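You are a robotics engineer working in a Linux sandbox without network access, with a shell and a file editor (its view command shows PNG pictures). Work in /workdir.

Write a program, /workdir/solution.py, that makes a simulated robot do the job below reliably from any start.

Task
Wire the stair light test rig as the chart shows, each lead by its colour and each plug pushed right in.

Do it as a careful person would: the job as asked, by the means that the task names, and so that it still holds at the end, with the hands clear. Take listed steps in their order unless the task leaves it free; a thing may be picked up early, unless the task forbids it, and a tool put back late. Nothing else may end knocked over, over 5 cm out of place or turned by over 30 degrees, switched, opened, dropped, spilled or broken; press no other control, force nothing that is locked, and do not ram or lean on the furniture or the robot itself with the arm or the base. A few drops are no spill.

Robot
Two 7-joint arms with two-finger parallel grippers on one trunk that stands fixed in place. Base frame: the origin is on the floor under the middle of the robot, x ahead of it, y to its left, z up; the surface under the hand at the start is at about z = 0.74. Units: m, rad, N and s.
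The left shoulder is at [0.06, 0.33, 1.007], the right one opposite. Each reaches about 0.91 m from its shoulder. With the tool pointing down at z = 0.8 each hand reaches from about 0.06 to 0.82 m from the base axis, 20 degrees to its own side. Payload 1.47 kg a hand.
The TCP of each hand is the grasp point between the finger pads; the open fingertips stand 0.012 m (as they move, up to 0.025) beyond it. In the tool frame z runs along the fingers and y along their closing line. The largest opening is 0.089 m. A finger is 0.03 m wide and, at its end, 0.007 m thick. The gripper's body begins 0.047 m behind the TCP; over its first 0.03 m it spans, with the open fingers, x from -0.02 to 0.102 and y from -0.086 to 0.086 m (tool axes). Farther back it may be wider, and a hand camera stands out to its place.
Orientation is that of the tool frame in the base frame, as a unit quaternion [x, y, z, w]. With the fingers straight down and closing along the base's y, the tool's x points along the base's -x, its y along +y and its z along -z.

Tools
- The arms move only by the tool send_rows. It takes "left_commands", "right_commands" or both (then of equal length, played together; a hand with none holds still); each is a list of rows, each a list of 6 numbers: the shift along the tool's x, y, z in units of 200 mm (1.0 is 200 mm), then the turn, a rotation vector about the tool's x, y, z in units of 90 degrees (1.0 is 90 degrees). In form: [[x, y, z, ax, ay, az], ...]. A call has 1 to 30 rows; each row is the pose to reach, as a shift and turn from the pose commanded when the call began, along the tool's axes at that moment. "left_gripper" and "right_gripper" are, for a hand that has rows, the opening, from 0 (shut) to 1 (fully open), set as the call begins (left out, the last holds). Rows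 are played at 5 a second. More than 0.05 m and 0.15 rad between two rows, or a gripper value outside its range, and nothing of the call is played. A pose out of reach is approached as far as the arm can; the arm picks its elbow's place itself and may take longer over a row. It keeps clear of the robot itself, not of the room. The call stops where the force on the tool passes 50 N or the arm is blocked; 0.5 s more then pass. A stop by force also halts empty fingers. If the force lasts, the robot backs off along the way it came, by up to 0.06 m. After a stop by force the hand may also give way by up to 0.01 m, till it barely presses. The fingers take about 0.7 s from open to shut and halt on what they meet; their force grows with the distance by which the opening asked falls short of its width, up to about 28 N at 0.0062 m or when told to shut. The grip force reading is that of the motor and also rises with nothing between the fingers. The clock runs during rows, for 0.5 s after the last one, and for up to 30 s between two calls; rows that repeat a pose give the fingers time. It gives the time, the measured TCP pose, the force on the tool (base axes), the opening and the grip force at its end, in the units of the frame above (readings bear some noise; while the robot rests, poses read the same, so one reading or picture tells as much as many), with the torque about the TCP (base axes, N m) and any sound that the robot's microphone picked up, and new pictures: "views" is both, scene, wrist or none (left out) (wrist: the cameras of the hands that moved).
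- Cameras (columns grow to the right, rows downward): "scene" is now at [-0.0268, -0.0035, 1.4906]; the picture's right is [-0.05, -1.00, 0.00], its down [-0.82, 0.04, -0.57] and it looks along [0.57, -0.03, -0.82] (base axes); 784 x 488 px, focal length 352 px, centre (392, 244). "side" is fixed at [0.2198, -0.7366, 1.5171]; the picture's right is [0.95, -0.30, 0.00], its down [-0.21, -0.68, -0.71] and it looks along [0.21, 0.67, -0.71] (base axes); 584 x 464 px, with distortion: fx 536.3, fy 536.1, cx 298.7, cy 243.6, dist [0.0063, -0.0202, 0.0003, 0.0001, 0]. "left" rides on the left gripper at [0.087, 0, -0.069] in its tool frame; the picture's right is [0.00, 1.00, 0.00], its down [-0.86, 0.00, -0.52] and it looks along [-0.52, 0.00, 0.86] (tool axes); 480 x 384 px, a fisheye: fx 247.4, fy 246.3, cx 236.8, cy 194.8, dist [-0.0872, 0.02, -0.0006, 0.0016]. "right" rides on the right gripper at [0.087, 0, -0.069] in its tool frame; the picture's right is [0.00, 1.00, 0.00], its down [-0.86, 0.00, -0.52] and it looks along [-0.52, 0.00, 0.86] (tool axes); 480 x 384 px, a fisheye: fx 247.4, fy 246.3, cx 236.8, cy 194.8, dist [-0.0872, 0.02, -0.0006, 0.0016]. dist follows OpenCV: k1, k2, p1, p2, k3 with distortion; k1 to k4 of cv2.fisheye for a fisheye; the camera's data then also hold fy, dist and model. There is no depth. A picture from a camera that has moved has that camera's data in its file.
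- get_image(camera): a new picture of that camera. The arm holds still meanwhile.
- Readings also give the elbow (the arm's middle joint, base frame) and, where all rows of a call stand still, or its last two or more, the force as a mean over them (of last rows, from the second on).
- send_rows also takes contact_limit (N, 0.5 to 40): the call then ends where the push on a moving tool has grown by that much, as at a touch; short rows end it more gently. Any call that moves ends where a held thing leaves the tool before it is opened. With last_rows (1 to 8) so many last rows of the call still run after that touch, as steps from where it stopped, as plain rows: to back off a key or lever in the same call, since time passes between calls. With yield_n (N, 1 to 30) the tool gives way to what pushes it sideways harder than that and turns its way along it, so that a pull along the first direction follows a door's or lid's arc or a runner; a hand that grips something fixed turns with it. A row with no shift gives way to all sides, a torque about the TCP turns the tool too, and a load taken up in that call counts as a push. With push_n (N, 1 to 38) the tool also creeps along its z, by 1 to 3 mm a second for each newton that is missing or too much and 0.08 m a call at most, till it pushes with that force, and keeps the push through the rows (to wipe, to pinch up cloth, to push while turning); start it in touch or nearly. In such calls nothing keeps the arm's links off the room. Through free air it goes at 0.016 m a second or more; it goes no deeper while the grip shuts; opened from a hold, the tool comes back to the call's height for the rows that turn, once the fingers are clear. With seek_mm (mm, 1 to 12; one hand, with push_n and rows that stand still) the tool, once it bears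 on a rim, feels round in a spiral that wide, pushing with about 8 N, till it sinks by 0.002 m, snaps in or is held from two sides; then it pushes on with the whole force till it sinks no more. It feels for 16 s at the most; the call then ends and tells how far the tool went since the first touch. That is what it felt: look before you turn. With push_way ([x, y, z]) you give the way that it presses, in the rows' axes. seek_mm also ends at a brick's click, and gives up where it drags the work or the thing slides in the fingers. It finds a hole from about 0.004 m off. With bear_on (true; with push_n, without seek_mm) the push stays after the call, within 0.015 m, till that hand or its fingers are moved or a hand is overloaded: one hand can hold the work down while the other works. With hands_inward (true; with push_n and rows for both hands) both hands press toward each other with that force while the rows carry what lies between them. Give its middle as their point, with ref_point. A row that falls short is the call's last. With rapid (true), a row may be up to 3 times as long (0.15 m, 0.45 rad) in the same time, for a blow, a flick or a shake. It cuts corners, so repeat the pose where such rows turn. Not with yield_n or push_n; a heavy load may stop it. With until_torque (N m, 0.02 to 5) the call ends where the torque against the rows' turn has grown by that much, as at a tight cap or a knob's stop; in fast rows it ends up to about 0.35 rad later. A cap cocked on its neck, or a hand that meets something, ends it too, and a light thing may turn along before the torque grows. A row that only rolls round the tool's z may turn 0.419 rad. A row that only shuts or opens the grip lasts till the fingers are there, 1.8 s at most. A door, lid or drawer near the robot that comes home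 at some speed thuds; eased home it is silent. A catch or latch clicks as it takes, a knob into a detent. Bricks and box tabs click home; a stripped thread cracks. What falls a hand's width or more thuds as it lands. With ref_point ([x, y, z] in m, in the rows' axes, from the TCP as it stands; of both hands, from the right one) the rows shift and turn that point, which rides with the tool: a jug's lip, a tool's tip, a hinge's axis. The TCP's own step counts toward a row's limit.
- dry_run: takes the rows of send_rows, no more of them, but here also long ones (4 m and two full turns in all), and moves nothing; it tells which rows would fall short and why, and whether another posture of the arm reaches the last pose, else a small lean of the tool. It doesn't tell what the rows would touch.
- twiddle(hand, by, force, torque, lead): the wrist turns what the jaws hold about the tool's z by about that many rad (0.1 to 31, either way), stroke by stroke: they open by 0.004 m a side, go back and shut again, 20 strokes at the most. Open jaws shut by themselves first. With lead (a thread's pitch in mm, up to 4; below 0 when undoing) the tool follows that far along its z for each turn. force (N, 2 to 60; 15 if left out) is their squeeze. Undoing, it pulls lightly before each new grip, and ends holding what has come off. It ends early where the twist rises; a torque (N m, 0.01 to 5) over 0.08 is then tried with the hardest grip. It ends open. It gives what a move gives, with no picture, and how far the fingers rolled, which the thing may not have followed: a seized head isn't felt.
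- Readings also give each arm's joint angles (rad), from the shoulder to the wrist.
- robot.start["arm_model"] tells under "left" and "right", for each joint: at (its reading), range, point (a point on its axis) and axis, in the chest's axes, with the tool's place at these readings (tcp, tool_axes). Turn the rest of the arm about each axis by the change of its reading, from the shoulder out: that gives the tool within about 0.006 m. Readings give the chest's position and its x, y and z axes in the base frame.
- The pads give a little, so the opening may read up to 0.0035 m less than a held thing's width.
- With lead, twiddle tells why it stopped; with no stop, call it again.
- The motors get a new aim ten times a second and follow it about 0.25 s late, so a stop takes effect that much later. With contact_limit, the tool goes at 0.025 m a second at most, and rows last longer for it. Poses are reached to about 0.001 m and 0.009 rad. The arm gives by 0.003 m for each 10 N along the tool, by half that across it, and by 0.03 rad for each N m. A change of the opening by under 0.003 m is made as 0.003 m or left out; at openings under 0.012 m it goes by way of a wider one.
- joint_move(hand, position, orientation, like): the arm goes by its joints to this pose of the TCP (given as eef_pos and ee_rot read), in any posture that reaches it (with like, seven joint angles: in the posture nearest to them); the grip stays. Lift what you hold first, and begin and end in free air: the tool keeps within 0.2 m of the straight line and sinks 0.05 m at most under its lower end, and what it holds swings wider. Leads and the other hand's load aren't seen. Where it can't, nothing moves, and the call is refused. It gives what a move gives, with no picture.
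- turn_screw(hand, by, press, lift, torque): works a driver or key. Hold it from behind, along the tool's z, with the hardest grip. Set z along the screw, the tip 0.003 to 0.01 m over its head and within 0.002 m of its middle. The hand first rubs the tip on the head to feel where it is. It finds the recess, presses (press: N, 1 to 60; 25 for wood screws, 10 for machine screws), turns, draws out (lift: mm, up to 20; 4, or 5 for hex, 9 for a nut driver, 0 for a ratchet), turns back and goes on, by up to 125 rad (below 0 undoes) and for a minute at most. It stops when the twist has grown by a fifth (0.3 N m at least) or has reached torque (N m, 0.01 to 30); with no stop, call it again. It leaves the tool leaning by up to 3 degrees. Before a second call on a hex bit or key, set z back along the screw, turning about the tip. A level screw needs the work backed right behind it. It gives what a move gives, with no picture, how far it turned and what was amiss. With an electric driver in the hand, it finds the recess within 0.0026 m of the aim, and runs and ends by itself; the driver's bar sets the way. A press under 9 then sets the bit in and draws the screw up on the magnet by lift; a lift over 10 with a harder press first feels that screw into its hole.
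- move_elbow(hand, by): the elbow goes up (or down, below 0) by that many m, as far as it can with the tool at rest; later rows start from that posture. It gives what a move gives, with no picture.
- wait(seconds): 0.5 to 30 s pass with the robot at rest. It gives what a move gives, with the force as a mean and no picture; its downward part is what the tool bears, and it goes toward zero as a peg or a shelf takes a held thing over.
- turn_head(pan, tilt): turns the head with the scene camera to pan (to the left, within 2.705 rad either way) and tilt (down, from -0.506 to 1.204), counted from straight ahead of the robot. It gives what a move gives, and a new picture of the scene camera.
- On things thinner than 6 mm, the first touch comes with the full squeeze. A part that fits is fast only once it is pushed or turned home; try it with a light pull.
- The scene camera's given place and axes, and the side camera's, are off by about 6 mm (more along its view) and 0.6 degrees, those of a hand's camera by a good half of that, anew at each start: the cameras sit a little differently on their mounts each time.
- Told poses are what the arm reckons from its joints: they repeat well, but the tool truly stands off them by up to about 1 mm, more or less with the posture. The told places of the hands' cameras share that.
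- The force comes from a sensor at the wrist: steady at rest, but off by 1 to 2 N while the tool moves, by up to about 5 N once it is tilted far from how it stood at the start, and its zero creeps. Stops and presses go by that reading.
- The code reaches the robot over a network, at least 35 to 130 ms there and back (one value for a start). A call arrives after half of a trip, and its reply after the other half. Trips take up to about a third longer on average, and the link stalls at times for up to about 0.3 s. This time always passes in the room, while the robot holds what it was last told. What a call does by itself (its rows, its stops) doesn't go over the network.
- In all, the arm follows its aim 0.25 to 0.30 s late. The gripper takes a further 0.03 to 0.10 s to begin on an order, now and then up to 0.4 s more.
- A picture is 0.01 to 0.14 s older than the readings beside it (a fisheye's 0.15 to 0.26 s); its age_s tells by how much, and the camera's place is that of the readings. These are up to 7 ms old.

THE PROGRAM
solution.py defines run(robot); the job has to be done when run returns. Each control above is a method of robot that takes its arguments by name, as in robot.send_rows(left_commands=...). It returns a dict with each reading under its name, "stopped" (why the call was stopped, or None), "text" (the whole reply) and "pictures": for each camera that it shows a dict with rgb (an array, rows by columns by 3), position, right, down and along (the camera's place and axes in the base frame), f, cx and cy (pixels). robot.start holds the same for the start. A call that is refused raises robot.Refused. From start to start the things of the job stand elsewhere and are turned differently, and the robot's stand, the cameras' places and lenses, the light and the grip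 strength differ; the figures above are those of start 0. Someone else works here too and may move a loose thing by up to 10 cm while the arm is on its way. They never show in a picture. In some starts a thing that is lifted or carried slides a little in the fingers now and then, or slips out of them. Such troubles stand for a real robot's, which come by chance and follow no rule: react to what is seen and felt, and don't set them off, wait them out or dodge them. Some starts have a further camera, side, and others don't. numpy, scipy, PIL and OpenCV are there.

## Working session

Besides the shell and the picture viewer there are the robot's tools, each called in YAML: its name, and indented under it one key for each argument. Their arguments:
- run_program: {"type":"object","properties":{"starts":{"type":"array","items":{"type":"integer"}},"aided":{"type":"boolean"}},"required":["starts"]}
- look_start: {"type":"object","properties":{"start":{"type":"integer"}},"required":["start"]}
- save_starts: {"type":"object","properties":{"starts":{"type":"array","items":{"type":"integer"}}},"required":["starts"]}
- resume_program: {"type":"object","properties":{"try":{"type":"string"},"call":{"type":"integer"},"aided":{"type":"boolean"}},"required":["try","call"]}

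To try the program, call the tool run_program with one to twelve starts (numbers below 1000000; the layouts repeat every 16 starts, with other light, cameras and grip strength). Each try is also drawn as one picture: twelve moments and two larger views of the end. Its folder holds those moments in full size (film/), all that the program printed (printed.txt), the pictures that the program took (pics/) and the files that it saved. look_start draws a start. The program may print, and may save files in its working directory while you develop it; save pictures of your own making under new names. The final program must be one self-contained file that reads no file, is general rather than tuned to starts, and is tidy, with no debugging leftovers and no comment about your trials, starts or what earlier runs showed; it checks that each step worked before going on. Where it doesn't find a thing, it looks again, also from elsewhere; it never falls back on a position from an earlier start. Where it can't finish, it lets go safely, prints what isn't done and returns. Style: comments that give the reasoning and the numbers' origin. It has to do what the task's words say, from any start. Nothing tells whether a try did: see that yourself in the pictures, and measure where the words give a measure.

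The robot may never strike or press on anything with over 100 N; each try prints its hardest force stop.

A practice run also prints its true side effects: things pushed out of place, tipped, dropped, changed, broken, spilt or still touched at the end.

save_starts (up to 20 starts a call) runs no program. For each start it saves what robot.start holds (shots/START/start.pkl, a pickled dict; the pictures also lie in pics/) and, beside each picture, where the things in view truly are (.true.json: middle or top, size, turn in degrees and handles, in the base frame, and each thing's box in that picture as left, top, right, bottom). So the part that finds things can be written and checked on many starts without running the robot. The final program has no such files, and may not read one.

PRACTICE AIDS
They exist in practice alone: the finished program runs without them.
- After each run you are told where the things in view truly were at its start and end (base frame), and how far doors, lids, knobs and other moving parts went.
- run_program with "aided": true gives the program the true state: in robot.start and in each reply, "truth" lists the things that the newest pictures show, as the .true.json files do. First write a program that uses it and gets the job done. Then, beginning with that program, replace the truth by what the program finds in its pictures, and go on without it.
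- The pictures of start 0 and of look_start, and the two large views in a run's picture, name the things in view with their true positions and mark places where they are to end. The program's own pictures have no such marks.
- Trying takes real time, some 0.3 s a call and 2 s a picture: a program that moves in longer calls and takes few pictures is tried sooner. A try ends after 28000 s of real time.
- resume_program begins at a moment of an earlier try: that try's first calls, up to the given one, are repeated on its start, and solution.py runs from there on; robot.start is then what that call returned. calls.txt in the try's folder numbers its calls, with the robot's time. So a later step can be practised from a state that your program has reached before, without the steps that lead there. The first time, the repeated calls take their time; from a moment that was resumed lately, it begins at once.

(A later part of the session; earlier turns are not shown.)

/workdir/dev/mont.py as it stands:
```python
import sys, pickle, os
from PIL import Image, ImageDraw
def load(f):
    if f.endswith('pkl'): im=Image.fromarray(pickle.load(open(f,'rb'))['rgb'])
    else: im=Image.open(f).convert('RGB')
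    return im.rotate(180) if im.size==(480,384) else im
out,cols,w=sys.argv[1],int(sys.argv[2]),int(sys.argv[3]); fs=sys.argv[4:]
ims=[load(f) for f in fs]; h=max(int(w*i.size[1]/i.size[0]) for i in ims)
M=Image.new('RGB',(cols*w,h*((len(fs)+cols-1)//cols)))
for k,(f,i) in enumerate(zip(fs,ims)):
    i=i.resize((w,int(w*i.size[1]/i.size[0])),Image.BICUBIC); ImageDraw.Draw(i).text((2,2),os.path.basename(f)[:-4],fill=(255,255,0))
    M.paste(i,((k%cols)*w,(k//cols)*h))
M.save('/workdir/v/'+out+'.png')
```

```bash
cd /workdir; dev/L 009_start42 564 592 230; dev/L 009_start57 683 705 200 | grep -v rig_shift;  dev/L 009_start91 511 532 200| grep -v rig_shift
```

```text
 # ========= black [ -77. -126.9 7. ] -290.0
c355 t=608.6 park<fetch L n=12 at=[-167.7 559.4 282.9] r=[-0.004 -0.002 0.401] F=[0.1 -0.2 -0.1] w=24.5 q=[-2.2 0.6 2. 2.1 -0.7 1.1 -2.7] 
c356 t=611.4 sight_plug<fetch R n=10 at=[-83.3 -187.8 113.7] r=[-0.003 0.007 0.1 ] F=[-0.2 -0.4 0.0] w=0.0 q=[-1. 0.7 1.3 2.1 -1.1 0.8 -2.3] 
 # rig_shift 14 14 9 [-0.5 -0.4 0.8 -0.3] 0.2
 # found [(0.81 ([-72.9 -84.6 7.  -1.9 0. ])) (0.64 ([ -71.9 -127.1 7.  3.6 -0. ]))] []
c358 t=613.0 sight_plug<fetch R n=3 at=[-83.6 -127.2 114.9] r=[-0.001 -0.001 0.006] F=[-0.2 -0.4 0.0] w=0.0 q=[-0.8 0.7 1.3 2. -1.1 0.9 -2.1] 
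 # rig_shift 13 13 9 [-0.9 1.5 0.6 -0.4] 0.2
 # found [(0.79 ([-75.1 -85.4 7.  7.5 -0. ])) (0.68 ([ -71.8 -127.7 7.  15.  -0. ]))] []
 # two sides 0.69 [ -70. -127.3 3.3 27.2 100.8]
 # way in [-44.2 15.3 0. ]
c360 t=614.8 fetch<wire R n=2 at=[-126.6 -113.2 91. ] r=[0. -0.003 0.015] F=[-0.3 0.1 -0.3] w=0.0 q=[-0.8 0.6 1.3 2.2 -1.1 0.8 -2. ] 
c361 t=619.4 fetch<wire R n=20 at=[-82.3 -127.5 46.3] r=[0.002 -0.001 0.015] F=[-0.6 0.2 0.6] w=0.0 q=[-0.7 0.8 1.1 2.1 -1.2 0.8 -2. ] {cl5} 
c362 t=621.0 set_opening<fetch R n=2 at=[-82.4 -127.8 46.1] r=[0.002 -0.001 0.015] F=[-0.1 -0.1 0.2] w=27.9 q=[-0.7 0.8 1.1 2.1 -1.2 0.8 -2. ] 
 # low 0.41 [ 0.3 -3.2 -0. -30.6 0. ]
c364 t=623.3 lower<fetch R n=6 at=[-83.1 -127.1 32.7] r=[0. 0.001 0.015] F=[-0.8 -0.5 1.2] w=27.9 q=[-0.7 0.8 1.1 2. -1.3 0.8 -2. ] {cl6} stopped in row 6 (right hand): the force on the tool changed by as much as was asked; the co
 # TROUBLE the right hand's fingers came down on something
c366 t=624.7 set_opening<let_go R n=2 at=[-83.4 -126.8 32.2] r=[0. 0.001 0.015] F=[-0.6 0.8 1.0] w=36.0 q=[-0.7 0.8 1.1 2.1 -1.3 0.8 -2. ] 
c367 t=626.5 let_go<work R n=6 at=[-88.6 -126. 134. ] r=[0.004 0.003 0.019] F=[0.3 2.6 -3.6] w=35.7 q=[-0.8 0.7 1.3 2.1 -1. 0.9 -2.1] 
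c368 t=628.0 set_opening<park L n=2 at=[-166.1 557.8 282.9] r=[-0.003 -0.002 0.4 ] F=[0.0 -0.1 0.1] w=88.7 q=[-2.2 0.6 2. 2.1 -0.7 1.1 -2.7] 
c369 t=631.0 park<spot_rig R n=12 at=[-166.4 -506.2 269.3] r=[0.041 0.018 -0.407] F=[-0.4 -3.5 -29.8] w=85.3 q=[-2. 0.9 1.9 2.1 -0.9 1.3 -2.5] 
c370 t=631.8 park<spot_rig R n=1 at=[-163. -498.5 282.5] r=[-0. 0.002 -0.4 ] F=[-0.4 -2.3 -31.7] w=84.7 q=[-2. 0.8 2. 2.1 -0.9 1.3 -2.5] 
 # find_rig [0.5 0.57 0.56]
c372 t=633.2 spot_rig<survey turn_head {'pan': 0 'tilt': 0.85} 
 # ========= black [ -75.4 -128.9 7. ] -290.0
c443 t=719.5 park<fetch L n=10 at=[-70. 510.6 281.8] r=[-0.001 -0.006 0.4 ] F=[-0.1 -0.1 0.3] w=23.9 q=[-2.4 0.4 2.1 2.1 -0.4 1. -2.8] 
c444 t=722.3 sight_plug<fetch R n=10 at=[-87.8 -189.6 115. ] r=[0.001 0.003 -0.003] F=[-0.9 -0.7 0.7] w=0.0 q=[-1.4 0.1 1.8 2.5 -0.5 0.5 -2.4] 
 # found [(0.84 ([-75.8 -85.6 7.  10.5 -0. ])) (0.68 ([ -75.  -130.6 7.  1.6 0. ]))] []
c446 t=723.8 sight_plug<fetch R n=3 at=[-85. -129.9 115. ] r=[-0.002 -0.005 -0.002] F=[-1.1 -0.7 1.0] w=0.0 q=[-1.4 -0.2 1.9 2.4 0. 0.5 -2.6] 
 # found [(0.83 ([-74.7 -86.2 7.  11.8 -0. ])) (0.78 ([ -75.1 -131.3 7.  6.6 0. ]))] []
 # two sides 0.74 [ -74.3 -131. 7.4 26.6 112. ]
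 # way in [-36. -0.2 0. ]
c448 t=725.3 fetch<wire R n=1 at=[-122.5 -131.2 90.5] r=[0.001 0.003 0.006] F=[-0.8 -0.3 1.1] w=0.0 q=[-1.2 -0.1 1.8 2.5 -0.1 0.4 -2.5] 
c449 t=729.3 fetch<wire R n=17 at=[-86.1 -131.8 47.2] r=[0.001 0.003 0.006] F=[-1.1 -0.4 0.9] w=0.0 q=[-1.8 -0.3 2.3 2.4 0.3 0.3 -2.8] {cl5} 
c450 t=730.7 set_opening<fetch R n=2 at=[-86.1 -131.8 47.2] r=[0.001 0.003 0.006] F=[-1.1 -0.1 0.7] w=28.0 q=[-1.8 -0.3 2.3 2.4 0.3 0.3 -2.8] 
 # low 0.64 [ 3.2 1.7 -0. 28.1 0. ]
c452 t=733.0 lower<fetch R n=6 at=[-85.4 -131.6 32.7] r=[-0.001 -0.005 0.005] F=[-1.2 -0.5 2.9] w=28.0 q=[-1.8 -0.4 2.4 2.4 0.4 0.3 -2.9] {cl6} stopped in row 6 (right hand): the force on the tool cha
 # TROUBLE the right hand's fingers came down on something
c454 t=734.3 set_opening<let_go R n=2 at=[-85.6 -131.5 32.3] r=[-0.001 -0.005 0.005] F=[-0.9 0.8 1.6] w=36.0 q=[-1.8 -0.4 2.4 2.4 0.4 0.3 -2.9] 
c455 t=736.1 let_go<work R n=6 at=[-91.4 -131.4 135.2] r=[0.001 -0.005 0.006] F=[-0.8 -0.4 0.6] w=36.0 q=[-1.3 0. 1.8 2.4 -0.3 0.6 -2.4] 
 # ========= black [ -77.6 -130.1 7. ] -290.0
c349 t=603.6 park<fetch L n=11 at=[-216.5 459.2 283.7] r=[0.005 -0.002 0.397] F=[-0.1 0.4 0.6] w=24.0 q=[-2. 0.8 2. 2.1 -0.9 1.2 -2.6] 
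c350 t=606.7 sight_plug<fetch R n=12 at=[-89.5 -189.7 115.4] r=[-0.003 -0.001 -0.008] F=[-0.6 -0.5 0.3] w=0.0 q=[-0.5 0.8 1.1 1.8 -1. 0.9 -2.1] 
 # found [(0.86 ([-75.2 -85.2 7.  -2.6 -0. ])) (0.63 ([ -74.7 -129.5 7.  -9.9 0. ]))] []
c352 t=608.4 sight_plug<fetch R n=3 at=[-85.4 -129.7 115.7] r=[0.007 0.001 -0.005] F=[-0.7 -0.4 0.2] w=0.0 q=[-0.4 0.8 1.1 1.7 -1.1 1. -2.1] 
 # found [(0.82 ([-73.8 -85.5 7.  7.3 -0. ])) (0.81 ([ -75.5 -130.  7.  -14.8 0. ]))] []
 # two sides 0.76 [ -72.4 -130. 4.4 -7.9 94.9]
 # way in [-40. 0.6 0. ]
c354 t=610.2 fetch<wire R n=2 at=[-126.3 -130.2 91. ] r=[-0.004 -0.003 -0.019] F=[-0.9 -0.5 0.3] w=0.0 q=[-0.4 0.8 1.1 1.9 -1.1 0.9 -1.9] 
c355 t=614.6 fetch<wire R n=19 at=[-86.8 -129.1 44.8] r=[-0.002 -0.001 -0.017] F=[-0.6 -0.4 0.3] w=0.0 q=[-0.3 0.9 1. 1.7 -1.2 0.9 -2. ] {cl5} 
c356 t=616.0 set_opening<fetch R n=2 at=[-87.1 -128.9 45.1] r=[-0.001 -0.001 -0.008] F=[-0.7 0.2 0.3] w=27.5 q=[-0.3 0.9 1. 1.7 -1.2 0.9 -2. ] 
 # low 0.58 [ 2.5 -0.1 0. 18.4 -0. ]
c358 t=618.0 lower<fetch R n=6 at=[-86. -129.6 30.2] r=[-0.002 -0.001 -0.017] F=[-0.6 0.0 0.9] w=28.0 q=[-0.3 0.9 1. 1.7 -1.2 0.9 -2. ] {cl6} 
c359 t=619.4 set_opening<fetch R n=2 at=[-86.2 -129.7 30.1] r=[-0.004 -0.001 -0.017] F=[-1.0 -0.5 0.7] w=14.1 q=[-0.3 0.9 1. 1.7 -1.2 0.9 -2. ] 
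c361 t=622.4 fetch<wire R n=2 at=[-126.8 -129.8 45.9] r=[0.006 -0.001 -0.016] F=[-0.4 -0.5 0.2] w=14.1 q=[-0.4 0.8 1. 1.9 -1.2 0.8 -1.9] {cl6} 
```

```bash
cd /workdir/runs; python3 ../dev/mont.py a 3 480 009_start42/k359*.pkl 009_start42/k363*.pkl 009_start42/k365*.pkl 009_start57/k447*.pkl 009_start57/k451*.pkl 009_start57/k453*.pkl 009_start91/k353*.pkl 009_start91/k357*.pkl 009_start91/k360*.pkl
```

```text
(no output)
```

View /workdir/v/a.png

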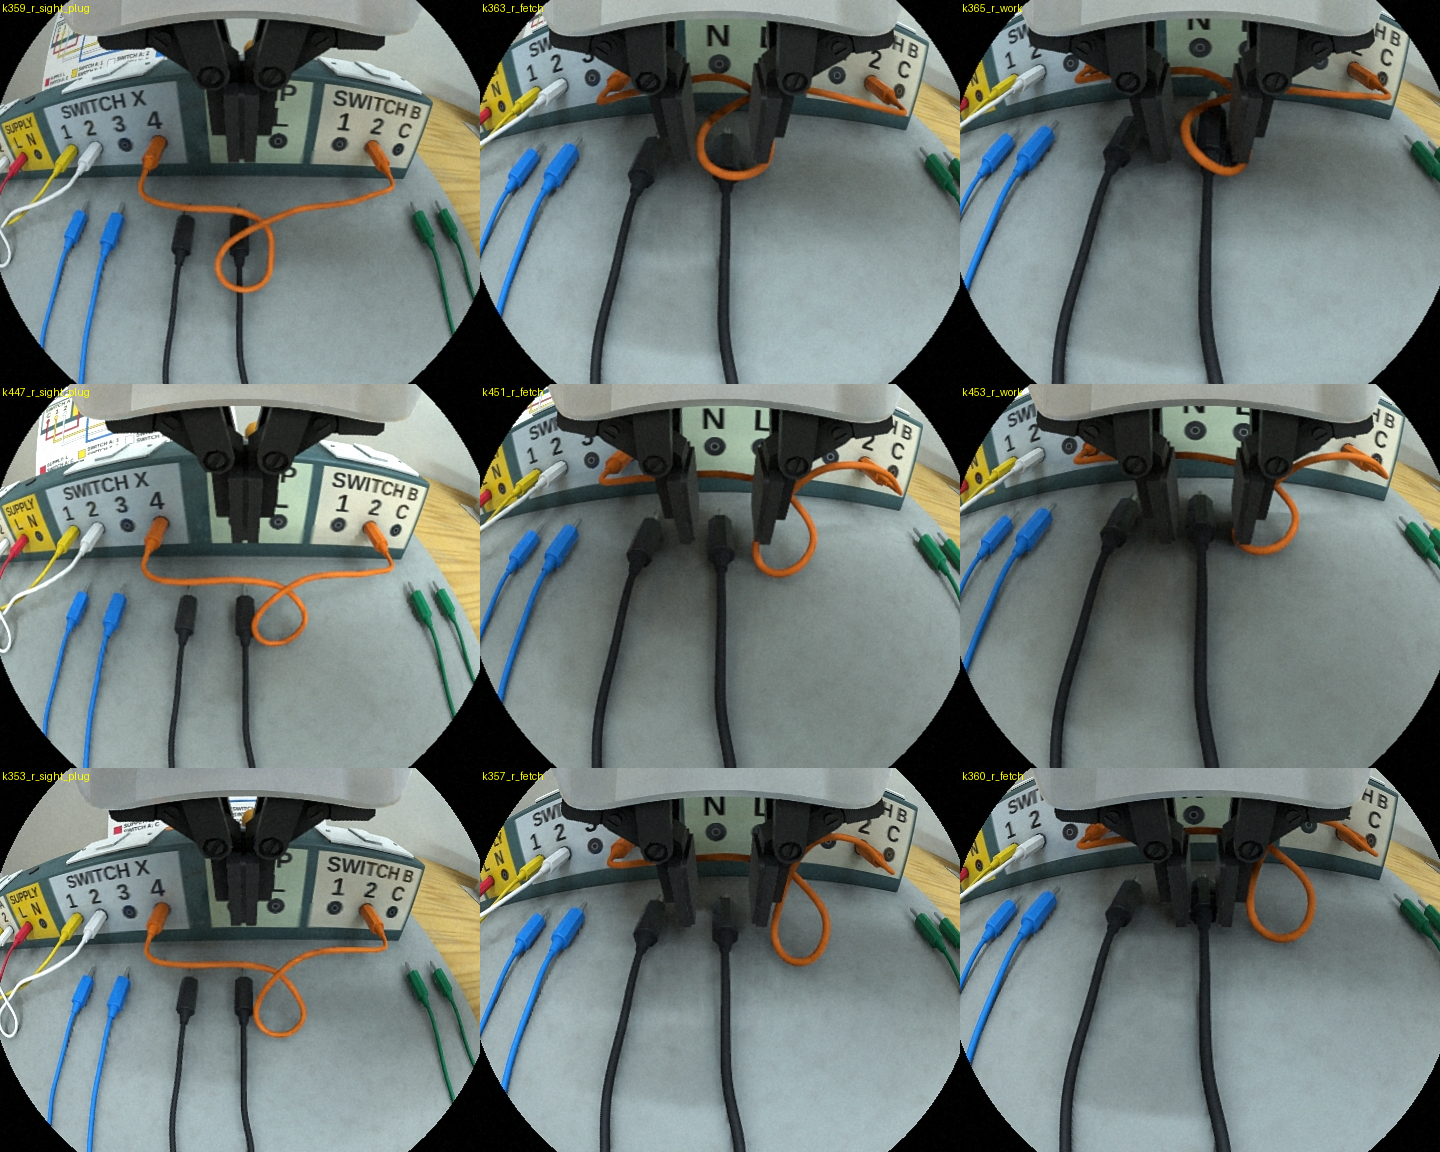

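```bash
cd /workdir; dev/L 009_start57 234 264 210 | grep -v rig_shift; dev/L 009_start57 361 389 210 | grep "push\|press<\|steady"; grep -h "find_rig" runs/009_start{19,91,57}/log.txt | tr '\n' ' '
```

```text
 # ========= yellow press 254.0
c148 t=245.9 press_home<wire_all L n=2 at=[-42.3 253.9 144.4] r=[0.004 -0.003 -0.004] F=[0.6 -0.3 -0.3] w=26.7 q=[-1.5 0.5 1.7 2.4 -0.8 0.7 -2.4] 
 # socket yellow 0.89 5.5
c150 t=247.1 press_home<wire_all L n=2 at=[-32.2 254.2 95.3] r=[-0.005 0.005 0.006] F=[0.0 0.7 0.1] w=26.7 q=[-1.3 0.5 1.4 2.4 -0.9 0.6 -2.3] 
c151 t=250.1 lower<press_home L n=12 at=[-32.6 253.7 60.3] r=[-0.004 -0.003 -0.004] F=[0.3 -0.3 -0.4] w=26.7 q=[-1.1 0.5 1.2 2.4 -1.1 0.5 -2.2] {cl6} 
c152 t=251.5 set_opening<press_home L n=2 at=[-32.8 254.4 60.2] r=[-0.004 -0.005 -0. ] F=[-0.4 1.8 -0.2] w=14.0 q=[-1.1 0.5 1.2 2.4 -1.1 0.5 -2.2] 
c153 t=254.8 steady<press_home R n=13 at=[33.2 -86.6 143.7] r=[0.015 -0.09 0.349] F=[-0.5 -0.4 0.1] w=0.0 q=[-0.6 0.8 1.3 1.9 -1.2 0.9 -2.3] 
c154 t=257.1 steady<press_home R n=10 at=[34. -87.7 132.8] r=[0.015 -0.09 0.349] F=[-1.1 -0.7 1.3] w=0.0 q=[-0.6 0.8 1.3 1.9 -1.2 0.9 -2.3] {cl4} stopped in row 9 (right hand): the force on the tool changed by 
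c155 t=259.3 press<steady R n=8 at=[33.1 -88.1 133.3] r=[0.025 -0.125 0.347] F=[7.6 -2.1 32.6] w=0.0 q=[-0.6 0.8 1.3 1.9 -1.2 0.8 -2.3] {'push_n': 32 'bear_on': True} 
c156 t=260.1 push<press_home L n=1 at=[-32.9 254.4 60.3] r=[-0.003 -0.003 0. ] F=[-3.6 1.0 1.6] w=14.0 q=[-1.1 0.5 1.2 2.4 -1.1 0.5 -2.2] 
c157 t=260.9 push<press_home L n=1 at=[-32.8 254.3 60.4] r=[-0.001 -0.001 0.002] F=[-8.3 2.0 3.8] w=14.0 q=[-1.1 0.5 1.2 2.4 -1.1 0.5 -2.2] 
c158 t=261.7 push<press_home L n=1 at=[-32.7 254.3 60.4] r=[-0.001 0.003 0. ] F=[-12.7 1.6 5.8] w=14.0 q=[-1.1 0.5 1.2 2.4 -1.1 0.5 -2.3] 
c159 t=262.5 push<press_home L n=1 at=[-32.3 254.3 60.3] r=[0.001 0.005 0.001] F=[-16.2 2.5 7.7] w=14.0 q=[-1.1 0.5 1.2 2.4 -1.1 0.5 -2.3] 
c160 t=263.3 push<press_home L n=1 at=[-32. 254.6 59.8] r=[0.001 0.009 0.001] F=[-18.8 3.1 8.7] w=14.0 q=[-1.1 0.5 1.2 2.3 -1. 0.6 -2.3] 
c161 t=264.1 push<press_home L n=1 at=[-31.5 254.6 59.4] r=[0.003 0.011 0.001] F=[-23.2 4.0 10.4] w=14.0 q=[-1.1 0.5 1.2 2.3 -1. 0.6 -2.3] 
c162 t=264.9 push<press_home L n=1 at=[-31.2 254.4 59.1] r=[0.003 0.017 0.001] F=[-25.5 3.9 10.7] w=14.0 q=[-1.1 0.5 1.2 2.3 -1. 0.6 -2.3] 
c163 t=265.7 push<press_home L n=1 at=[-30.8 254.3 59.1] r=[0.005 0.025 0.001] F=[-29.5 5.0 12.9] w=14.0 q=[-1.1 0.5 1.2 2.3 -1. 0.6 -2.3] 
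c164 t=266.5 push<press_home L n=1 at=[-29.8 254.2 58.8] r=[0.003 0.027 0.001] F=[-30.8 4.0 13.5] w=14.0 q=[-1.1 0.5 1.2 2.3 -1. 0.6 -2.3] 
c165 t=267.3 push<press_home L n=1 at=[-28.3 254.2 58.3] r=[0.006 0.027 -0.001] F=[-31.0 4.0 11.0] w=14.0 q=[-1.1 0.5 1.2 2.3 -1. 0.6 -2.3] 
c166 t=268.1 push<press_home L n=1 at=[-26.5 254. 57.8] r=[0.006 0.029 -0.001] F=[-31.8 4.5 10.2] w=14.0 q=[-1.1 0.5 1.2 2.3 -1. 0.6 -2.3] 
c167 t=268.9 push<press_home L n=1 at=[-25.3 254. 57.3] r=[0.006 0.031 -0.001] F=[-32.1 4.4 8.8] w=14.0 q=[-1.1 0.6 1.2 2.3 -1. 0.6 -2.3] 
c168 t=269.7 push<press_home L n=1 at=[-21.9 254.2 56.9] r=[0.004 0.029 0.001] F=[-29.4 3.5 7.2] w=13.6 q=[-1. 0.6 1.1 2.3 -1. 0.6 -2.3] 
c169 t=270.5 push<press_home L n=1 at=[-21.9 254.3 56.8] r=[-0.001 0.025 0.002] F=[-8.2 0.2 0.2] w=13.6 q=[-1.1 0.6 1.2 2.3 -1. 0.6 -2.3] 
c170 t=274.7 park<press_home R n=14 at=[-69.5 -550.7 268.2] r=[-0.016 0.031 -0.393] F=[-0.5 -0.4 0.1] w=0.0 q=[-2. 0.9 1.9 2.1 -0.9 1.3 -2.5] 
c171 t=276.3 park<press_home R n=1 at=[-67.8 -549.7 281.7] r=[-0.006 0. -0.406] F=[-0.6 -0.5 0.1] w=0.0 q=[-2. 0.9 2. 2.1 -0.9 1.3 -2.5] 
c172 t=277.9 set_opening<let_go L n=2 at=[-21.8 254.4 56.8] r=[-0. 0.019 0. ] F=[0.0 0.0 0.2] w=23.7 q=[-1.1 0.6 1.1 2.3 -1. 0.6 -2.3] 
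c173 t=279.3 let_go<press_home L n=4 at=[-22.9 254.8 138.1] r=[-0.003 -0.005 0. ] F=[0.7 -0.4 0.2] w=23.7 q=[-1.4 0.5 1.5 2.3 -0.8 0.7 -2.4] 
 # TROUBLE the yellow plug did not snap home
c234 t=373.8 steady<press_home R n=13 at=[34.8 -86.3 145.2] r=[0.015 -0.094 0.351] F=[-0.6 0.2 0.6] w=0.0 q=[-0.5 0.7 1.2 1.9 -1. 0.8 -2.4] 
c235 t=376.2 steady<press_home R n=11 at=[33.4 -87.5 132.9] r=[0.015 -0.092 0.351] F=[-0.9 -0.5 1.0] w=0.0 q=[-0.5 0.7 1.1 1.9 -1. 0.7 -2.4] {cl4} stopped in row 10 (right hand): the force on the tool changed b
c236 t=378.4 press<steady R n=8 at=[32.5 -87.9 133.1] r=[0.024 -0.125 0.349] F=[4.6 -1.2 32.9] w=0.0 q=[-0.5 0.6 1.1 2. -1. 0.7 -2.4] {'push_n': 32 'bear_on': True} 
c237 t=379.2 push<press_home L n=1 at=[-32.3 254.3 60.5] r=[0.003 0.003 0.007] F=[-2.1 0.0 0.3] w=14.0 q=[-2.6 -0.2 2.8 2.4 0.1 0.3 -3.1] 
c238 t=380.0 push<press_home L n=1 at=[-32.3 254.3 60.6] r=[0.003 0.005 0.007] F=[-8.1 0.5 3.7] w=14.0 q=[-2.6 -0.2 2.8 2.4 0.1 0.3 -3.1] 
c239 t=380.8 push<press_home L n=1 at=[-32.2 254.4 60.7] r=[0.003 0.009 0.005] F=[-13.0 -0.4 5.9] w=14.0 q=[-2.6 -0.2 2.8 2.4 0.1 0.3 -3.1] 
c240 t=381.6 push<press_home L n=1 at=[-32. 254.4 60.7] r=[0.003 0.013 0.005] F=[-16.5 -0.3 7.7] w=14.0 q=[-2.6 -0.2 2.8 2.4 0.1 0.3 -3.1] 
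c241 t=382.4 push<press_home L n=1 at=[-31.9 254.4 60.7] r=[0.003 0.019 0.005] F=[-20.5 0.3 10.2] w=14.0 q=[-2.7 -0.2 2.8 2.4 0.1 0.3 -3.1] 
c242 t=383.2 push<press_home L n=1 at=[-31.8 254.7 60.9] r=[0.005 0.023 0.005] F=[-22.7 0.6 11.4] w=14.0 q=[-2.7 -0.2 2.8 2.4 0.1 0.3 -3.1] 
c243 t=384.0 push<press_home L n=1 at=[-31.5 254.7 60.7] r=[0.005 0.027 0.007] F=[-26.6 0.9 13.1] w=14.0 q=[-2.7 -0.2 2.8 2.4 0.1 0.3 -3.1] 
c244 t=384.8 push<press_home L n=1 at=[-30.8 254.5 60.4] r=[0.003 0.036 0.005] F=[-30.1 -0.3 14.5] w=14.0 q=[-2.7 -0.2 2.8 2.4 0.1 0.3 -3.1] 
c245 t=385.6 push<press_home L n=1 at=[-29.8 254.4 59.7] r=[0.005 0.038 0.005] F=[-30.6 0.1 14.1] w=14.0 q=[-2.7 -0.2 2.8 2.4 0.1 0.3 -3.1] 
c246 t=386.4 push<press_home L n=1 at=[-28. 254.3 59.2] r=[0.005 0.04 0.005] F=[-31.0 0.4 13.0] w=14.0 q=[-2.7 -0.2 2.8 2.4 0.1 0.3 -3.1] 
c247 t=387.1 push<press_home L n=1 at=[-26.2 254.5 58.7] r=[0.005 0.042 0.005] F=[-31.5 -0.1 12.0] w=14.0 q=[-2.7 -0.2 2.8 2.4 0.1 0.3 -3.1] 
c248 t=387.9 push<press_home L n=1 at=[-20.9 254.4 57.4] r=[0.004 0.034 -0.001] F=[-24.5 0.4 7.8] w=14.0 q=[-2.7 -0.2 2.8 2.4 0.1 0.3 -3.1] heard: snap
c249 t=388.7 push<press_home L n=1 at=[-21.1 254.5 57.3] r=[0.004 0.025 -0.001] F=[-8.1 -0.7 0.0] w=14.0 q=[-2.7 -0.2 2.8 2.4 0.1 0.3 -3.1] 
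  # find_rig [0.51, 0.82]   # find_rig [0.51, 0.8]   # find_rig [0.51, 0.8]   # find_rig [0.51, 0.8]   # find_rig [0.51, 0.55]   # find_rig [0.5, 0.57]   # find_rig [0.49, 0.53]   # find_rig [0.46, 0.2, 0.23, 0.59, 0.15]   # find_rig [0.46, 0.2, 0.23, 0.59, 0.16]   # find_rig [0.49, 0.57]   # find_rig [0.5, 0.54]   # find_rig [0.46, 0.2, 0.23, 0.58, 0.16]   # find_rig [0.46, 0.2, 0.23, 0.58, 0.17]   # find_rig [0.5, 0.57]   # find_rig [0.49, 0.54]   # find_rig [0.46, 0.2, 0.23, 0.59, 0.16]   # find_rig [0.47, 0.2, 0.23, 0.59, 0.16]   # find_rig [0.49, 0.57]   # find_rig [0.49, 0.53]   # find_rig [0.47, 0.21, 0.23, 0.59, 0.16]   # find_rig [0.46, 0.21, 0.23, 0.59, 0.16]   # find_rig [0.49, 0.56]   # find_rig [0.49, 0.54]   # find_rig [0.47, 0.2, 0.23, 0.59, 0.16]   # find_rig [0.34, 0.79]   # find_rig [0.33, 0.38, 0.18]   # find_rig [0.5, 0.38, 0.19]   # find_rig [0.32, 0.56, 0.14]   # find_rig [0.51, 0.22, 0.56]   # find_rig [0.51, 0.23, 0.56]   # find_rig [0.34, 0.56]   # find_rig [0.33, 0.56, 0.07]   # find_rig [0.33, 0.19, 0.22, 0.56]   # find_rig [0.34, 0.19, 0.23, 0.56]   # find_rig [0.35, 0.39]   # find_rig [0.34, 0.56, 0.07]   # find_rig [0.33, 0.18, 0.22, 0.56]   # find_rig [0.33, 0.18, 0.23, 0.56]   # find_rig [0.51, 0.56]   # find_rig [0.33, 0.57, 0.07]   # find_rig [0.51, 0.18, 0.22, 0.56]   # find_rig [0.51, 0.19, 0.23, 0.56]   # find_rig [0.33, 0.38, 0.34]   # find_rig [0.33, 0.56, 0.08]   # find_rig [0.33, 0.22, 0.56]   # find_rig [0.33, 0.18, 0.23, 0.56]   # find_rig [0.33, 0.38]   # find_rig [0.33, 0.56, 0.07, 0.14]   # find_rig [0.51, 0.19, 0.22, 0.56]   # find_rig [0.51, 0.22, 0.22, 0.56]   # find_rig [0.51, 0.56]   # find_rig [0.33, 0.56, 0.07]   # find_rig [0.51, 0.18, 0.23, 0.56]   # find_rig [0.51, 0.19, 0.23, 0.56]   # find_rig [0.51, 0.56, 0.14]   #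 find_rig [0.33, 0.56, 0.07]   # find_rig [0.5, 0.18, 0.22, 0.56]   # find_rig [0.49, 0.78]   # find_rig [0.49, 0.69]   # find_rig [0.48, 0.7]   # find_rig [0.49, 0.62]   # find_rig [0.49, 0.62]   # find_rig [0.49, 0.62]   # find_rig [0.49, 0.63]   # find_rig [0.49, 0.62]   # find_rig [0.49, 0.63]   # find_rig [0.49, 0.63] 
```

```bash
cd /workdir; dev/L 009_start42 378 401 200 | grep -v rig_shift; ls runs/009_start91/film runs/009_start42/k2[4-9]* | tr '\n' ' '; ls runs/009_start91/k5[5-9]* runs/009_start91/k6* | tr '\n' ' '
```

```text
 # ========= white [ -76. -193.4 7. ] 218.0
c253 t=424.5 park<fetch L n=16 at=[-166.1 560.5 283.2] r=[0.003 -0.004 0.399] F=[0.4 0.4 0.0] w=24.1 q=[-2. 0.8 2. 2.1 -0.9 1.3 -2.5] 
c254 t=426.7 sight_plug<fetch R n=8 at=[-85.7 -252.6 116.2] r=[0.006 -0.005 -0.001] F=[-0.2 0.1 0.0] w=0.0 q=[-1.2 0.7 1.4 2.2 -1. 0.8 -2.3] 
 # found [(0.83 ([ -69.8 -177.9 7.  -205.4 0. ]))] [([ -68.4 -182.9 10.2]) ([-9.4 17.1 43.2])]
c256 t=428.4 sight_plug<fetch R n=3 at=[-80.4 -176.4 115.2] r=[-0.004 -0.002 -0.203] F=[-0.2 -0.1 -0.2] w=0.0 q=[-0.9 0.6 1.3 2.1 -1. 0.9 -2. ] 
 # found [(0.9 ([ -71.  -181.9 7.  -287.2 0. ]))] [([ -68.9 -181.8 10.2]) ([-10.3 18.3 43.2])]
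 # two sides 0.82 [ -74.6 -180.5 12.1 -272. 29. ]
 # way in [-49.7 -27. 0. ]
c258 t=430.4 fetch<wire R n=2 at=[-131.8 -205.1 90.8] r=[0.006 0.004 -0.289] F=[0.0 0.1 -0.1] w=0.0 q=[-1.1 0.5 1.3 2.3 -1. 0.7 -1.9] 
c259 t=435.2 fetch<wire R n=21 at=[-81.2 -179.7 45.6] r=[-0.004 0. -0.29 ] F=[-0.5 -0.6 -0.3] w=0.0 q=[-0.7 0.7 1.1 2.1 -1.2 0.8 -1.8] {cl5} 
c260 t=436.4 set_opening<fetch R n=2 at=[-81.4 -179.8 45.6] r=[-0.004 0. -0.29 ] F=[-0.5 -0.9 -0.4] w=27.5 q=[-0.7 0.7 1.1 2.1 -1.2 0.8 -1.8] 
 # low 0.78 [ -0.8 -5.2 0. -466.3 -0. ]
c262 t=438.4 fetch<wire R n=5 at=[-81. -179. 46.5] r=[0.002 -0.003 -0.754] F=[-0.2 -0.1 -0.5] w=27.9 q=[-0.6 0.7 1. 2. -1.1 0.9 -1.3] {cl5} 
 # low 0.69 [ -0.4 -2. -0. -75.2 0. ]
c264 t=440.5 lower<fetch R n=6 at=[-80.6 -178.3 32.1] r=[0.006 -0.001 -0.753] F=[-0.6 -0.4 3.8] w=27.9 q=[-0.6 0.7 1. 2. -1.1 0.9 -1.3] {cl6} 
 # TROUBLE the right hand's fingers came down on something
runs/009_start42/k255_r_sight_plug.pkl runs/009_start42/k257_r_sight_plug.pkl runs/009_start42/k261_r_fetch.pkl runs/009_start42/k263_r_fetch.pkl runs/009_start42/k265_r_work.pkl runs/009_start42/k272_r_overview.pkl runs/009_start42/k274_r_overview.pkl runs/009_start42/k277_l_overview.pkl runs/009_start42/k279_l_overview.pkl runs/009_start42/k282_r_sight_plug.pkl runs/009_start42/k284_r_sight_plug.pkl runs/009_start42/k288_r_fetch.pkl runs/009_start42/k290_r_fetch.pkl runs/009_start42/k292_r_work.pkl runs/009_start42/k299_r_overview.pkl  runs/009_start91/film: 00_0s.png 01_88s.png 02_270s.png 03_524s.png 04_896s.png 05_975s.png 06_989s.png 07_1000s.png 08_1007s.png 09_1013s.png 10_1020s.png 11_1024s.png runs/009_start91/k551_r_fetch.pkl runs/009_start91/k554_r_insert.pkl runs/009_start91/k569_r_wire.pkl ls: cannot access 'runs/009_start91/k6*': No such file or directory
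```

```bash
cd /workdir; dev/L 009_start57 212 234 170 | grep -v "^ # rig"; dev/L 009_start57 264 392 170 | grep "#"; dev/L 009_start57 298 327 140 | grep "push"
```

```text
c132 t=221.9 set_opening<fetch L n=2 at=[-85.6 302.7 30. ] r=[-0.005 0.001 0.004] F=[0.1 -0.1 0.3] w=14.0 q=[-1.4 0.5 1.3 2.5 -1.3 0.5 -2.2] 
c134 t=223.6 fetch<wire L n=2 at=[-94.6 306.2 46.5] r=[0.001 -0.001 0.002] F=[0.5 0.0 -0.2] w=14.0 q=[-1.5 0.5 1.4 2.6 -1.2 0.5 -2.3] {cl6} 
c135 t=230.5 insert<wire L n=6 at=[-54.2 253.6 64.7] r=[0.001 -0.001 0.002] F=[0.8 -0.2 -0.1] w=14.0 q=[-1.2 0.5 1.3 2.4 -1.1 0.5 -2.2] {cl6} 
 # front 0.54 [-4.4 0.3 0. -6. -0. ] [([-71.7 347.8 8. ]) ([-40.8 253.7 42. ])] [-40.6 254. 41.8]
c137 t=231.9 insert<wire L n=3 at=[-47.4 254.5 64.5] r=[0.003 -0.001 0.005] F=[0.2 -0.1 0.2] w=14.0 q=[-1.2 0.5 1.3 2.4 -1.1 0.5 -2.2] {cl6} 
c138 t=234.2 insert<wire L n=14 at=[-38.4 254.2 64.4] r=[-0. 0.001 0.001] F=[0.5 -0.3 0.1] w=14.0 q=[-1.2 0.5 1.2 2.4 -1.1 0.6 -2.2] {cl6} stopped in row 9 (left hand): t
c139 t=237.7 press<insert L n=8 at=[-31.2 253.7 65.1] r=[0.015 0.025 0.005] F=[0.1 0.2 -0.5] w=14.0 q=[-1.1 0.5 1.2 2.3 -1. 0.6 -2.3] {'push_n': 8 'seek_mm': 7} stopped i
c140 t=238.5 push<insert L n=1 at=[-31.1 253.6 65.2] r=[0.017 0.027 0.007] F=[-5.3 1.1 2.4] w=14.0 q=[-1.1 0.5 1.2 2.3 -1. 0.6 -2.3] 
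c141 t=239.3 push<insert L n=1 at=[-30.8 253.5 65.2] r=[0.019 0.031 0.007] F=[-9.5 2.1 4.2] w=14.0 q=[-1.1 0.5 1.2 2.3 -1. 0.6 -2.3] 
c142 t=240.1 push<insert L n=1 at=[-30.5 253.6 65.4] r=[0.017 0.034 0.007] F=[-11.3 1.4 5.1] w=14.0 q=[-1.1 0.5 1.2 2.3 -1. 0.6 -2.3] 
c143 t=240.9 push<insert L n=1 at=[-29.8 253.5 65.2] r=[0.019 0.038 0.007] F=[-15.5 2.2 7.2] w=14.0 q=[-1.1 0.5 1.2 2.3 -1. 0.6 -2.3] 
c144 t=241.7 push<insert L n=1 at=[-29.9 253.6 64.9] r=[0.017 0.029 0.007] F=[-4.8 1.0 2.2] w=14.0 q=[-1.1 0.5 1.2 2.3 -1. 0.6 -2.3] 
c145 t=243.3 set_opening<let_go L n=2 at=[-29.9 253.6 65. ] r=[0.017 0.031 0.007] F=[0.1 0.1 0.2] w=23.7 q=[-1.1 0.5 1.2 2.3 -1. 0.6 -2.3] 
c146 t=244.7 let_go<insert L n=4 at=[-32.8 253.5 135.1] r=[0.017 0.025 0.007] F=[0.2 0.1 0.3] w=23.7 q=[-1.4 0.5 1.6 2.3 -0.8 0.7 -2.4] 
 # socket yellow 0.9 4.4
 # done False [([-70.8 348.5 8. ]) ([-17.  253.4 42. ])]
 # ========= yellow press 254.0
 # TROUBLE the yellow plug did not snap home
 # find_rig [0.49 0.69]
 # head says [-0.2 -1.3 0. 0. 0. 0. ]
 # rig_shift 18 18 10 [ 0.9 1.3 -0.2 -6.5] 0.27
 # rig_shift 11 11 7 [-0.3 -0.8 0.6 1. ] 0.11
 # rig_shift 16 16 10 [-0.1 0.5 -0.9 2.7] 0.09
 # rig_shift 10 10 7 [ 0.1 -0.3 -1.3 1. ] 0.08
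 # socket red 0.83 0.9
 # socket yellow 0.86 5.0
 # socket red 0.84 -0.2
 # socket orange 0.87 0.7
 # socket orange 0.85 -0.2
 # ========= yellow press 254.0
 # rig_shift 11 11 7 [ 0.1 -0.5 -0.8 -1. ] 0.08
 # socket yellow 0.89 4.9
 # TROUBLE the yellow plug did not snap home
 # find_rig [0.48 0.7]
 # head says [-0.4 -1.2 0. 0. 0. -0.9]
 # rig_shift 18 18 10 [ 1.1 -0.4 -0.5 -5.7] 0.24
 # rig_shift 11 11 7 [-0.3 0.8 0.4 -0.5] 0.16
 # rig_shift 16 16 10 [-0.6 0.3 -1.1 5.6] 0.11
 # rig_shift 10 10 7 [-0.2 -0.6 -1.9 -7.1] 0.12
 # socket red 0.84 1.3
 # socket yellow 0.86 5.5
 # socket red 0.85 0.3
 # socket orange 0.87 1.0
 # socket orange 0.87 -0.4
 # ========= yellow press 254.0
 # rig_shift 11 11 7 [ 0.5 -0.7 -0.9 6.3] 0.08
 # socket yellow 0.88 4.8
 # ========= yellow [-72.6 350.9 7. ] 54.0
c197 t=319.6 push<press_home L n=1 at=[-31.3 254.1 58.9] r=[-0. -0.005 -0.001] F=[-3.5 1.0 1.6] w=14.0 q=[-0.9 0.4 1. 2.4 -0.9 0.4 -2.4] 
c198 t=320.4 push<press_home L n=1 at=[-31.2 254. 58.9] r=[0.002 -0.003 -0.001] F=[-8.5 1.8 4.0] w=14.0 q=[-0.9 0.4 1. 2.4 -0.9 0.4 -2.4] 
c199 t=321.1 push<press_home L n=1 at=[-31.2 254.1 59. ] r=[0.002 -0.003 -0.003] F=[-13.6 1.6 6.2] w=14.0 q=[-0.9 0.4 1. 2.4 -0.9 0.4 -2.4] 
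c200 t=321.9 push<press_home L n=1 at=[-31.1 254.1 59. ] r=[0.004 0.001 -0.002] F=[-18.5 2.3 8.5] w=14.0 q=[-0.9 0.4 1. 2.4 -0.9 0.4 -2.4] 
c201 t=322.7 push<press_home L n=1 at=[-30.9 254. 59.1] r=[0.002 0.007 -0.003] F=[-23.0 3.2 11.3] w=14.0 q=[-0.9 0.4 1. 2.4 -0.9 0.4 -2.4] 
c202 t=323.5 push<press_home L n=1 at=[-30.7 254. 59. ] r=[0.006 0.011 -0. ] F=[-25.0 3.5 12.5] w=14.0 q=[-0.9 0.4 1. 2.4 -0.9 0.4 -2.4] 
c203 t=324.3 push<press_home L n=1 at=[-30.5 254.1 58.9] r=[0.006 0.016 -0. ] F=[-28.9 4.3 15.1] w=14.0 q=[-0.9 0.4 1. 2.4 -0.9 0.5 -2.4] 
c204 t=325.1 push<press_home L n=1 at=[-29. 253.9 58.2] r=[0.004 0.021 -0. ] F=[-30.3 4.3 14.7] w=14.0 q=[-0.9 0.4 1. 2.3 -0.9 0.5 -2.4] 
c205 t=325.9 push<press_home L n=1 at=[-27.8 254.1 57.6] r=[0.004 0.023 -0.002] F=[-31.1 4.0 13.3] w=14.0 q=[-0.9 0.4 1. 2.3 -0.9 0.5 -2.4] 
c206 t=326.7 push<press_home L n=1 at=[-26. 254. 57.1] r=[0.004 0.023 -0.002] F=[-31.1 3.8 12.4] w=13.6 q=[-0.9 0.4 1. 2.3 -0.9 0.5 -2.4] 
c207 t=327.5 push<press_home L n=1 at=[-24.9 254. 56.7] r=[0.004 0.023 -0.002] F=[-31.6 3.6 11.6] w=13.6 q=[-0.9 0.4 1. 2.3 -0.9 0.5 -2.4] 
c208 t=328.3 push<press_home L n=1 at=[-22.8 254.1 56.1] r=[0.004 0.025 -0.002] F=[-31.3 3.8 11.4] w=13.6 q=[-0.9 0.4 1. 2.3 -0.9 0.5 -2.4] 
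c209 t=329.1 push<press_home L n=1 at=[-22.8 254.2 56. ] r=[0. 0.019 -0.001] F=[-9.3 0.9 1.6] w=13.6 q=[-0.9 0.4 1. 2.3 -0.9 0.5 -2.4] 
```

```bash
cd /workdir; dev/L 009_start57 496 683 135 | grep "#\|push\|press<" | grep -v "find_rig\|socket [ory]" | sed -E 's/ r=\[[^]]*\]//; s/ q=.*heard/ heard/; s/ q=.*//' | cut -c1-120
```

```text
 # rig_shift 6 6 5 [ 0.7 0.6 -1.3 -1.4] 0.08
 # front 0.54 [ 1.3 0.7 0. 14.9 0. ] [([-42.6 215.2 40. ]) ([-11.5 17.2 42. ])] [-42.2 216.8 41.7]
c325 t=549.1 press<insert L n=8 at=[-32.3 219.2 65.3] F=[1.6 -1.1 -1.8] w=14.4
c326 t=549.9 push<insert L n=1 at=[-32.2 219.2 65.4] F=[-2.5 -0.5 1.2] w=14.4
c327 t=550.8 push<insert L n=1 at=[-31.7 218.9 65.5] F=[-5.8 -0.1 2.4] w=14.4
c328 t=551.7 push<insert L n=1 at=[-30.7 218.9 65.1] F=[-6.5 -0.4 3.0] w=14.4
c329 t=552.5 push<insert L n=1 at=[-30.2 219. 64.8] F=[-10.2 -0.6 4.5] w=14.4
c330 t=553.3 push<insert L n=1 at=[-29.9 218.9 64.6] F=[-14.6 -0.5 6.4] w=14.4
c331 t=554.1 push<insert L n=1 at=[-29.7 218.8 64.6] F=[-17.3 -0.1 8.2] w=14.4
c332 t=554.9 push<insert L n=1 at=[-29.9 218.8 64.5] F=[-6.2 -1.3 3.0] w=14.4
 # rig_shift 9 9 8 [-0.1 -1.2 -1.7 -1.3] 0.11
 # socket white 1.0 7.3
 # done False [([-17.8 217.4 41. ]) ([-11.4 18.4 42. ])]
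 # ========= white press 218.0
 # rig_shift 10 10 8 [ 0.4 0.7 -1.4 1. ] 0.08
 # socket white 1.0 7.5
c343 t=573.0 press<steady R n=8 at=[32.8 -88.5 133.3] F=[7.1 -2.9 33.2] w=0.0
c344 t=573.8 push<press_home L n=1 at=[-34.9 217.8 60.5] F=[-3.2 0.4 1.7] w=14.4
c345 t=574.6 push<press_home L n=1 at=[-34.6 217.8 60.5] F=[-7.3 0.9 3.9] w=14.4
c346 t=575.4 push<press_home L n=1 at=[-34.1 217.9 60.3] F=[-10.9 1.0 5.7] w=14.4
c347 t=576.2 push<press_home L n=1 at=[-33.9 218. 60.3] F=[-13.9 0.4 7.1] w=14.4
c348 t=577.0 push<press_home L n=1 at=[-33.7 218. 60.3] F=[-19.1 0.5 9.5] w=14.4
c349 t=577.8 push<press_home L n=1 at=[-33.3 217.9 60.4] F=[-23.7 1.0 11.8] w=14.4
c350 t=578.6 push<press_home L n=1 at=[-33.1 217.9 60.4] F=[-25.5 1.1 12.8] w=14.4
c351 t=579.4 push<press_home L n=1 at=[-32.3 217.8 59.8] F=[-26.9 1.1 12.8] w=14.4
c352 t=580.2 push<press_home L n=1 at=[-31.2 217.8 59.9] F=[-28.9 0.2 12.1] w=14.0
c353 t=581.0 push<press_home L n=1 at=[-29.9 217.6 59.1] F=[-30.0 0.9 12.3] w=14.0
c354 t=581.8 push<press_home L n=1 at=[-28.2 217.6 58.3] F=[-30.5 0.9 11.8] w=14.0
c355 t=582.6 push<press_home L n=1 at=[-26.8 217.5 57.9] F=[-31.6 0.2 12.3] w=14.0
c356 t=583.4 push<press_home L n=1 at=[-25.4 217.8 57.4] F=[-31.6 0.3 10.6] w=14.0
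c357 t=584.2 push<press_home L n=1 at=[-24.4 217.3 57.1] F=[-32.1 0.1 9.5] w=14.0
c358 t=585.0 push<press_home L n=1 at=[-22.1 217.4 56.6] F=[-31.5 0.7 8.1] w=14.0
c359 t=585.8 push<press_home L n=1 at=[-22.2 217.5 56.5] F=[-10.4 -0.5 -0.1] w=14.0
 # TROUBLE the white plug did not snap home
 # head says [ 0.9 0.3 0. 0. 0. -4.1]
 # rig_shift 16 15 9 [ 0.8 0.7 -0.3 -5.4] 0.26
 # rig_shift 11 11 7 [ 1.3 -1.6 0.6 -0.7] 0.12
 # rig_shift 13 13 10 [-1.3 1.3 -1.6 5.1] 0.1
 # rig_shift 8 8 7 [ 0.1 -0.5 -1.3 -0.6] 0.08
 # socket white 0.98 4.9
 # socket white 0.94 -4.7
 # ========= white press 218.0
 # rig_shift 10 10 8 [-0. 0.7 -1.8 0.5] 0.07
 # socket white 1.0 5.2
c387 t=637.0 press<steady R n=8 at=[32.4 -88.1 133.1] F=[6.0 -2.3 32.4] w=0.0
c388 t=637.8 push<press_home L n=1 at=[-31.9 217.7 60.9] F=[-3.2 0.2 1.6] w=14.0
c389 t=638.6 push<press_home L n=1 at=[-31.8 217.7 61. ] F=[-8.1 -0.1 3.9] w=14.0
c390 t=639.4 push<press_home L n=1 at=[-31.6 217.7 61.2] F=[-12.7 0.5 6.1] w=14.0
c391 t=640.2 push<press_home L n=1 at=[-31.1 217.6 61.2] F=[-16.0 0.9 7.9] w=14.0
c392 t=641.0 push<press_home L n=1 at=[-30.7 217.5 61.1] F=[-18.3 0.8 8.9] w=14.0
c393 t=641.8 push<press_home L n=1 at=[-30.2 217.7 61. ] F=[-22.6 0.4 10.7] w=14.0
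c394 t=642.6 push<press_home L n=1 at=[-30. 217.6 60.9] F=[-25.4 0.8 12.3] w=14.0
c395 t=643.4 push<press_home L n=1 at=[-29.7 217.6 60.9] F=[-29.0 1.3 14.1] w=14.0
c396 t=644.2 push<press_home L n=1 at=[-28.3 217.6 60.4] F=[-30.9 0.9 13.9] w=14.0
c397 t=645.0 push<press_home L n=1 at=[-27.3 217.5 59.9] F=[-31.2 0.7 12.8] w=14.0
c398 t=645.8 push<press_home L n=1 at=[-22.6 217.5 58.4] F=[-23.5 0.7 7.7] w=14.0
c399 t=646.5 push<press_home L n=1 at=[-22.7 217.5 58.3] F=[-9.0 0.1 1.1] w=14.0
 # TROUBLE the white plug did not snap home
 # head says [ 0.3 -1. 0. 0. 0. -4.2]
 # rig_shift 13 13 10 [-0.4 -0.4 -1.4 -1.6] 0.1
 # rig_shift 8 8 7 [ 0.6 -0.3 -2.5 0.2] 0.07
 # rig_shift 16 16 10 [-0.1 -0.7 -0.1 5.5] 0.19
 # rig_shift 11 11 7 [ 0.1 0.9 0.7 -7.5] 0.14
 # socket white 0.99 4.3
 # socket white 0.96 -0.2
 # ========= white press 218.0
 # rig_shift 10 10 8 [-0.4 -0.3 -1.1 2.7] 0.12
 # socket white 1.0 3.4
c427 t=700.8 press<steady R n=8 at=[32.5 -88. 132.9] F=[4.1 -3.2 34.1] w=0.0
c428 t=701.6 push<press_home L n=1 at=[-30.1 218. 60.8] F=[-3.2 -0.6 1.0] w=14.0
c429 t=702.4 push<press_home L n=1 at=[-30. 218. 60.9] F=[-8.0 -0.6 3.2] w=14.0
c430 t=703.2 push<press_home L n=1 at=[-29.9 218. 61. ] F=[-12.6 0.0 5.6] w=14.0
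c431 t=704.0 push<press_home L n=1 at=[-29.8 217.9 61. ] F=[-16.6 0.5 7.6] w=14.0
c432 t=704.8 push<press_home L n=1 at=[-29.6 218. 61. ] F=[-21.1 0.0 9.7] w=14.0
c433 t=705.6 push<press_home L n=1 at=[-29.1 218.1 60.9] F=[-22.8 0.1 10.8] w=14.0
c434 t=706.4 push<press_home L n=1 at=[-28.1 218.1 60.8] F=[-25.8 1.0 12.2] w=14.0
c435 t=707.2 push<press_home L n=1 at=[-27.3 218.3 60.6] F=[-28.4 0.8 13.5] w=14.0
c436 t=708.0 push<press_home L n=1 at=[-26.8 218.3 60.5] F=[-30.7 0.5 14.4] w=14.0
c437 t=708.8 push<press_home L n=1 at=[-21. 218.1 58.7] F=[-19.9 0.5 7.9] w=14.0
c438 t=709.6 push<press_home L n=1 at=[-21.1 218.1 58.5] F=[-6.3 -0.2 0.4] w=14.0
 # ========= black [ -75.4 -128.9 7. ] -290.0
```

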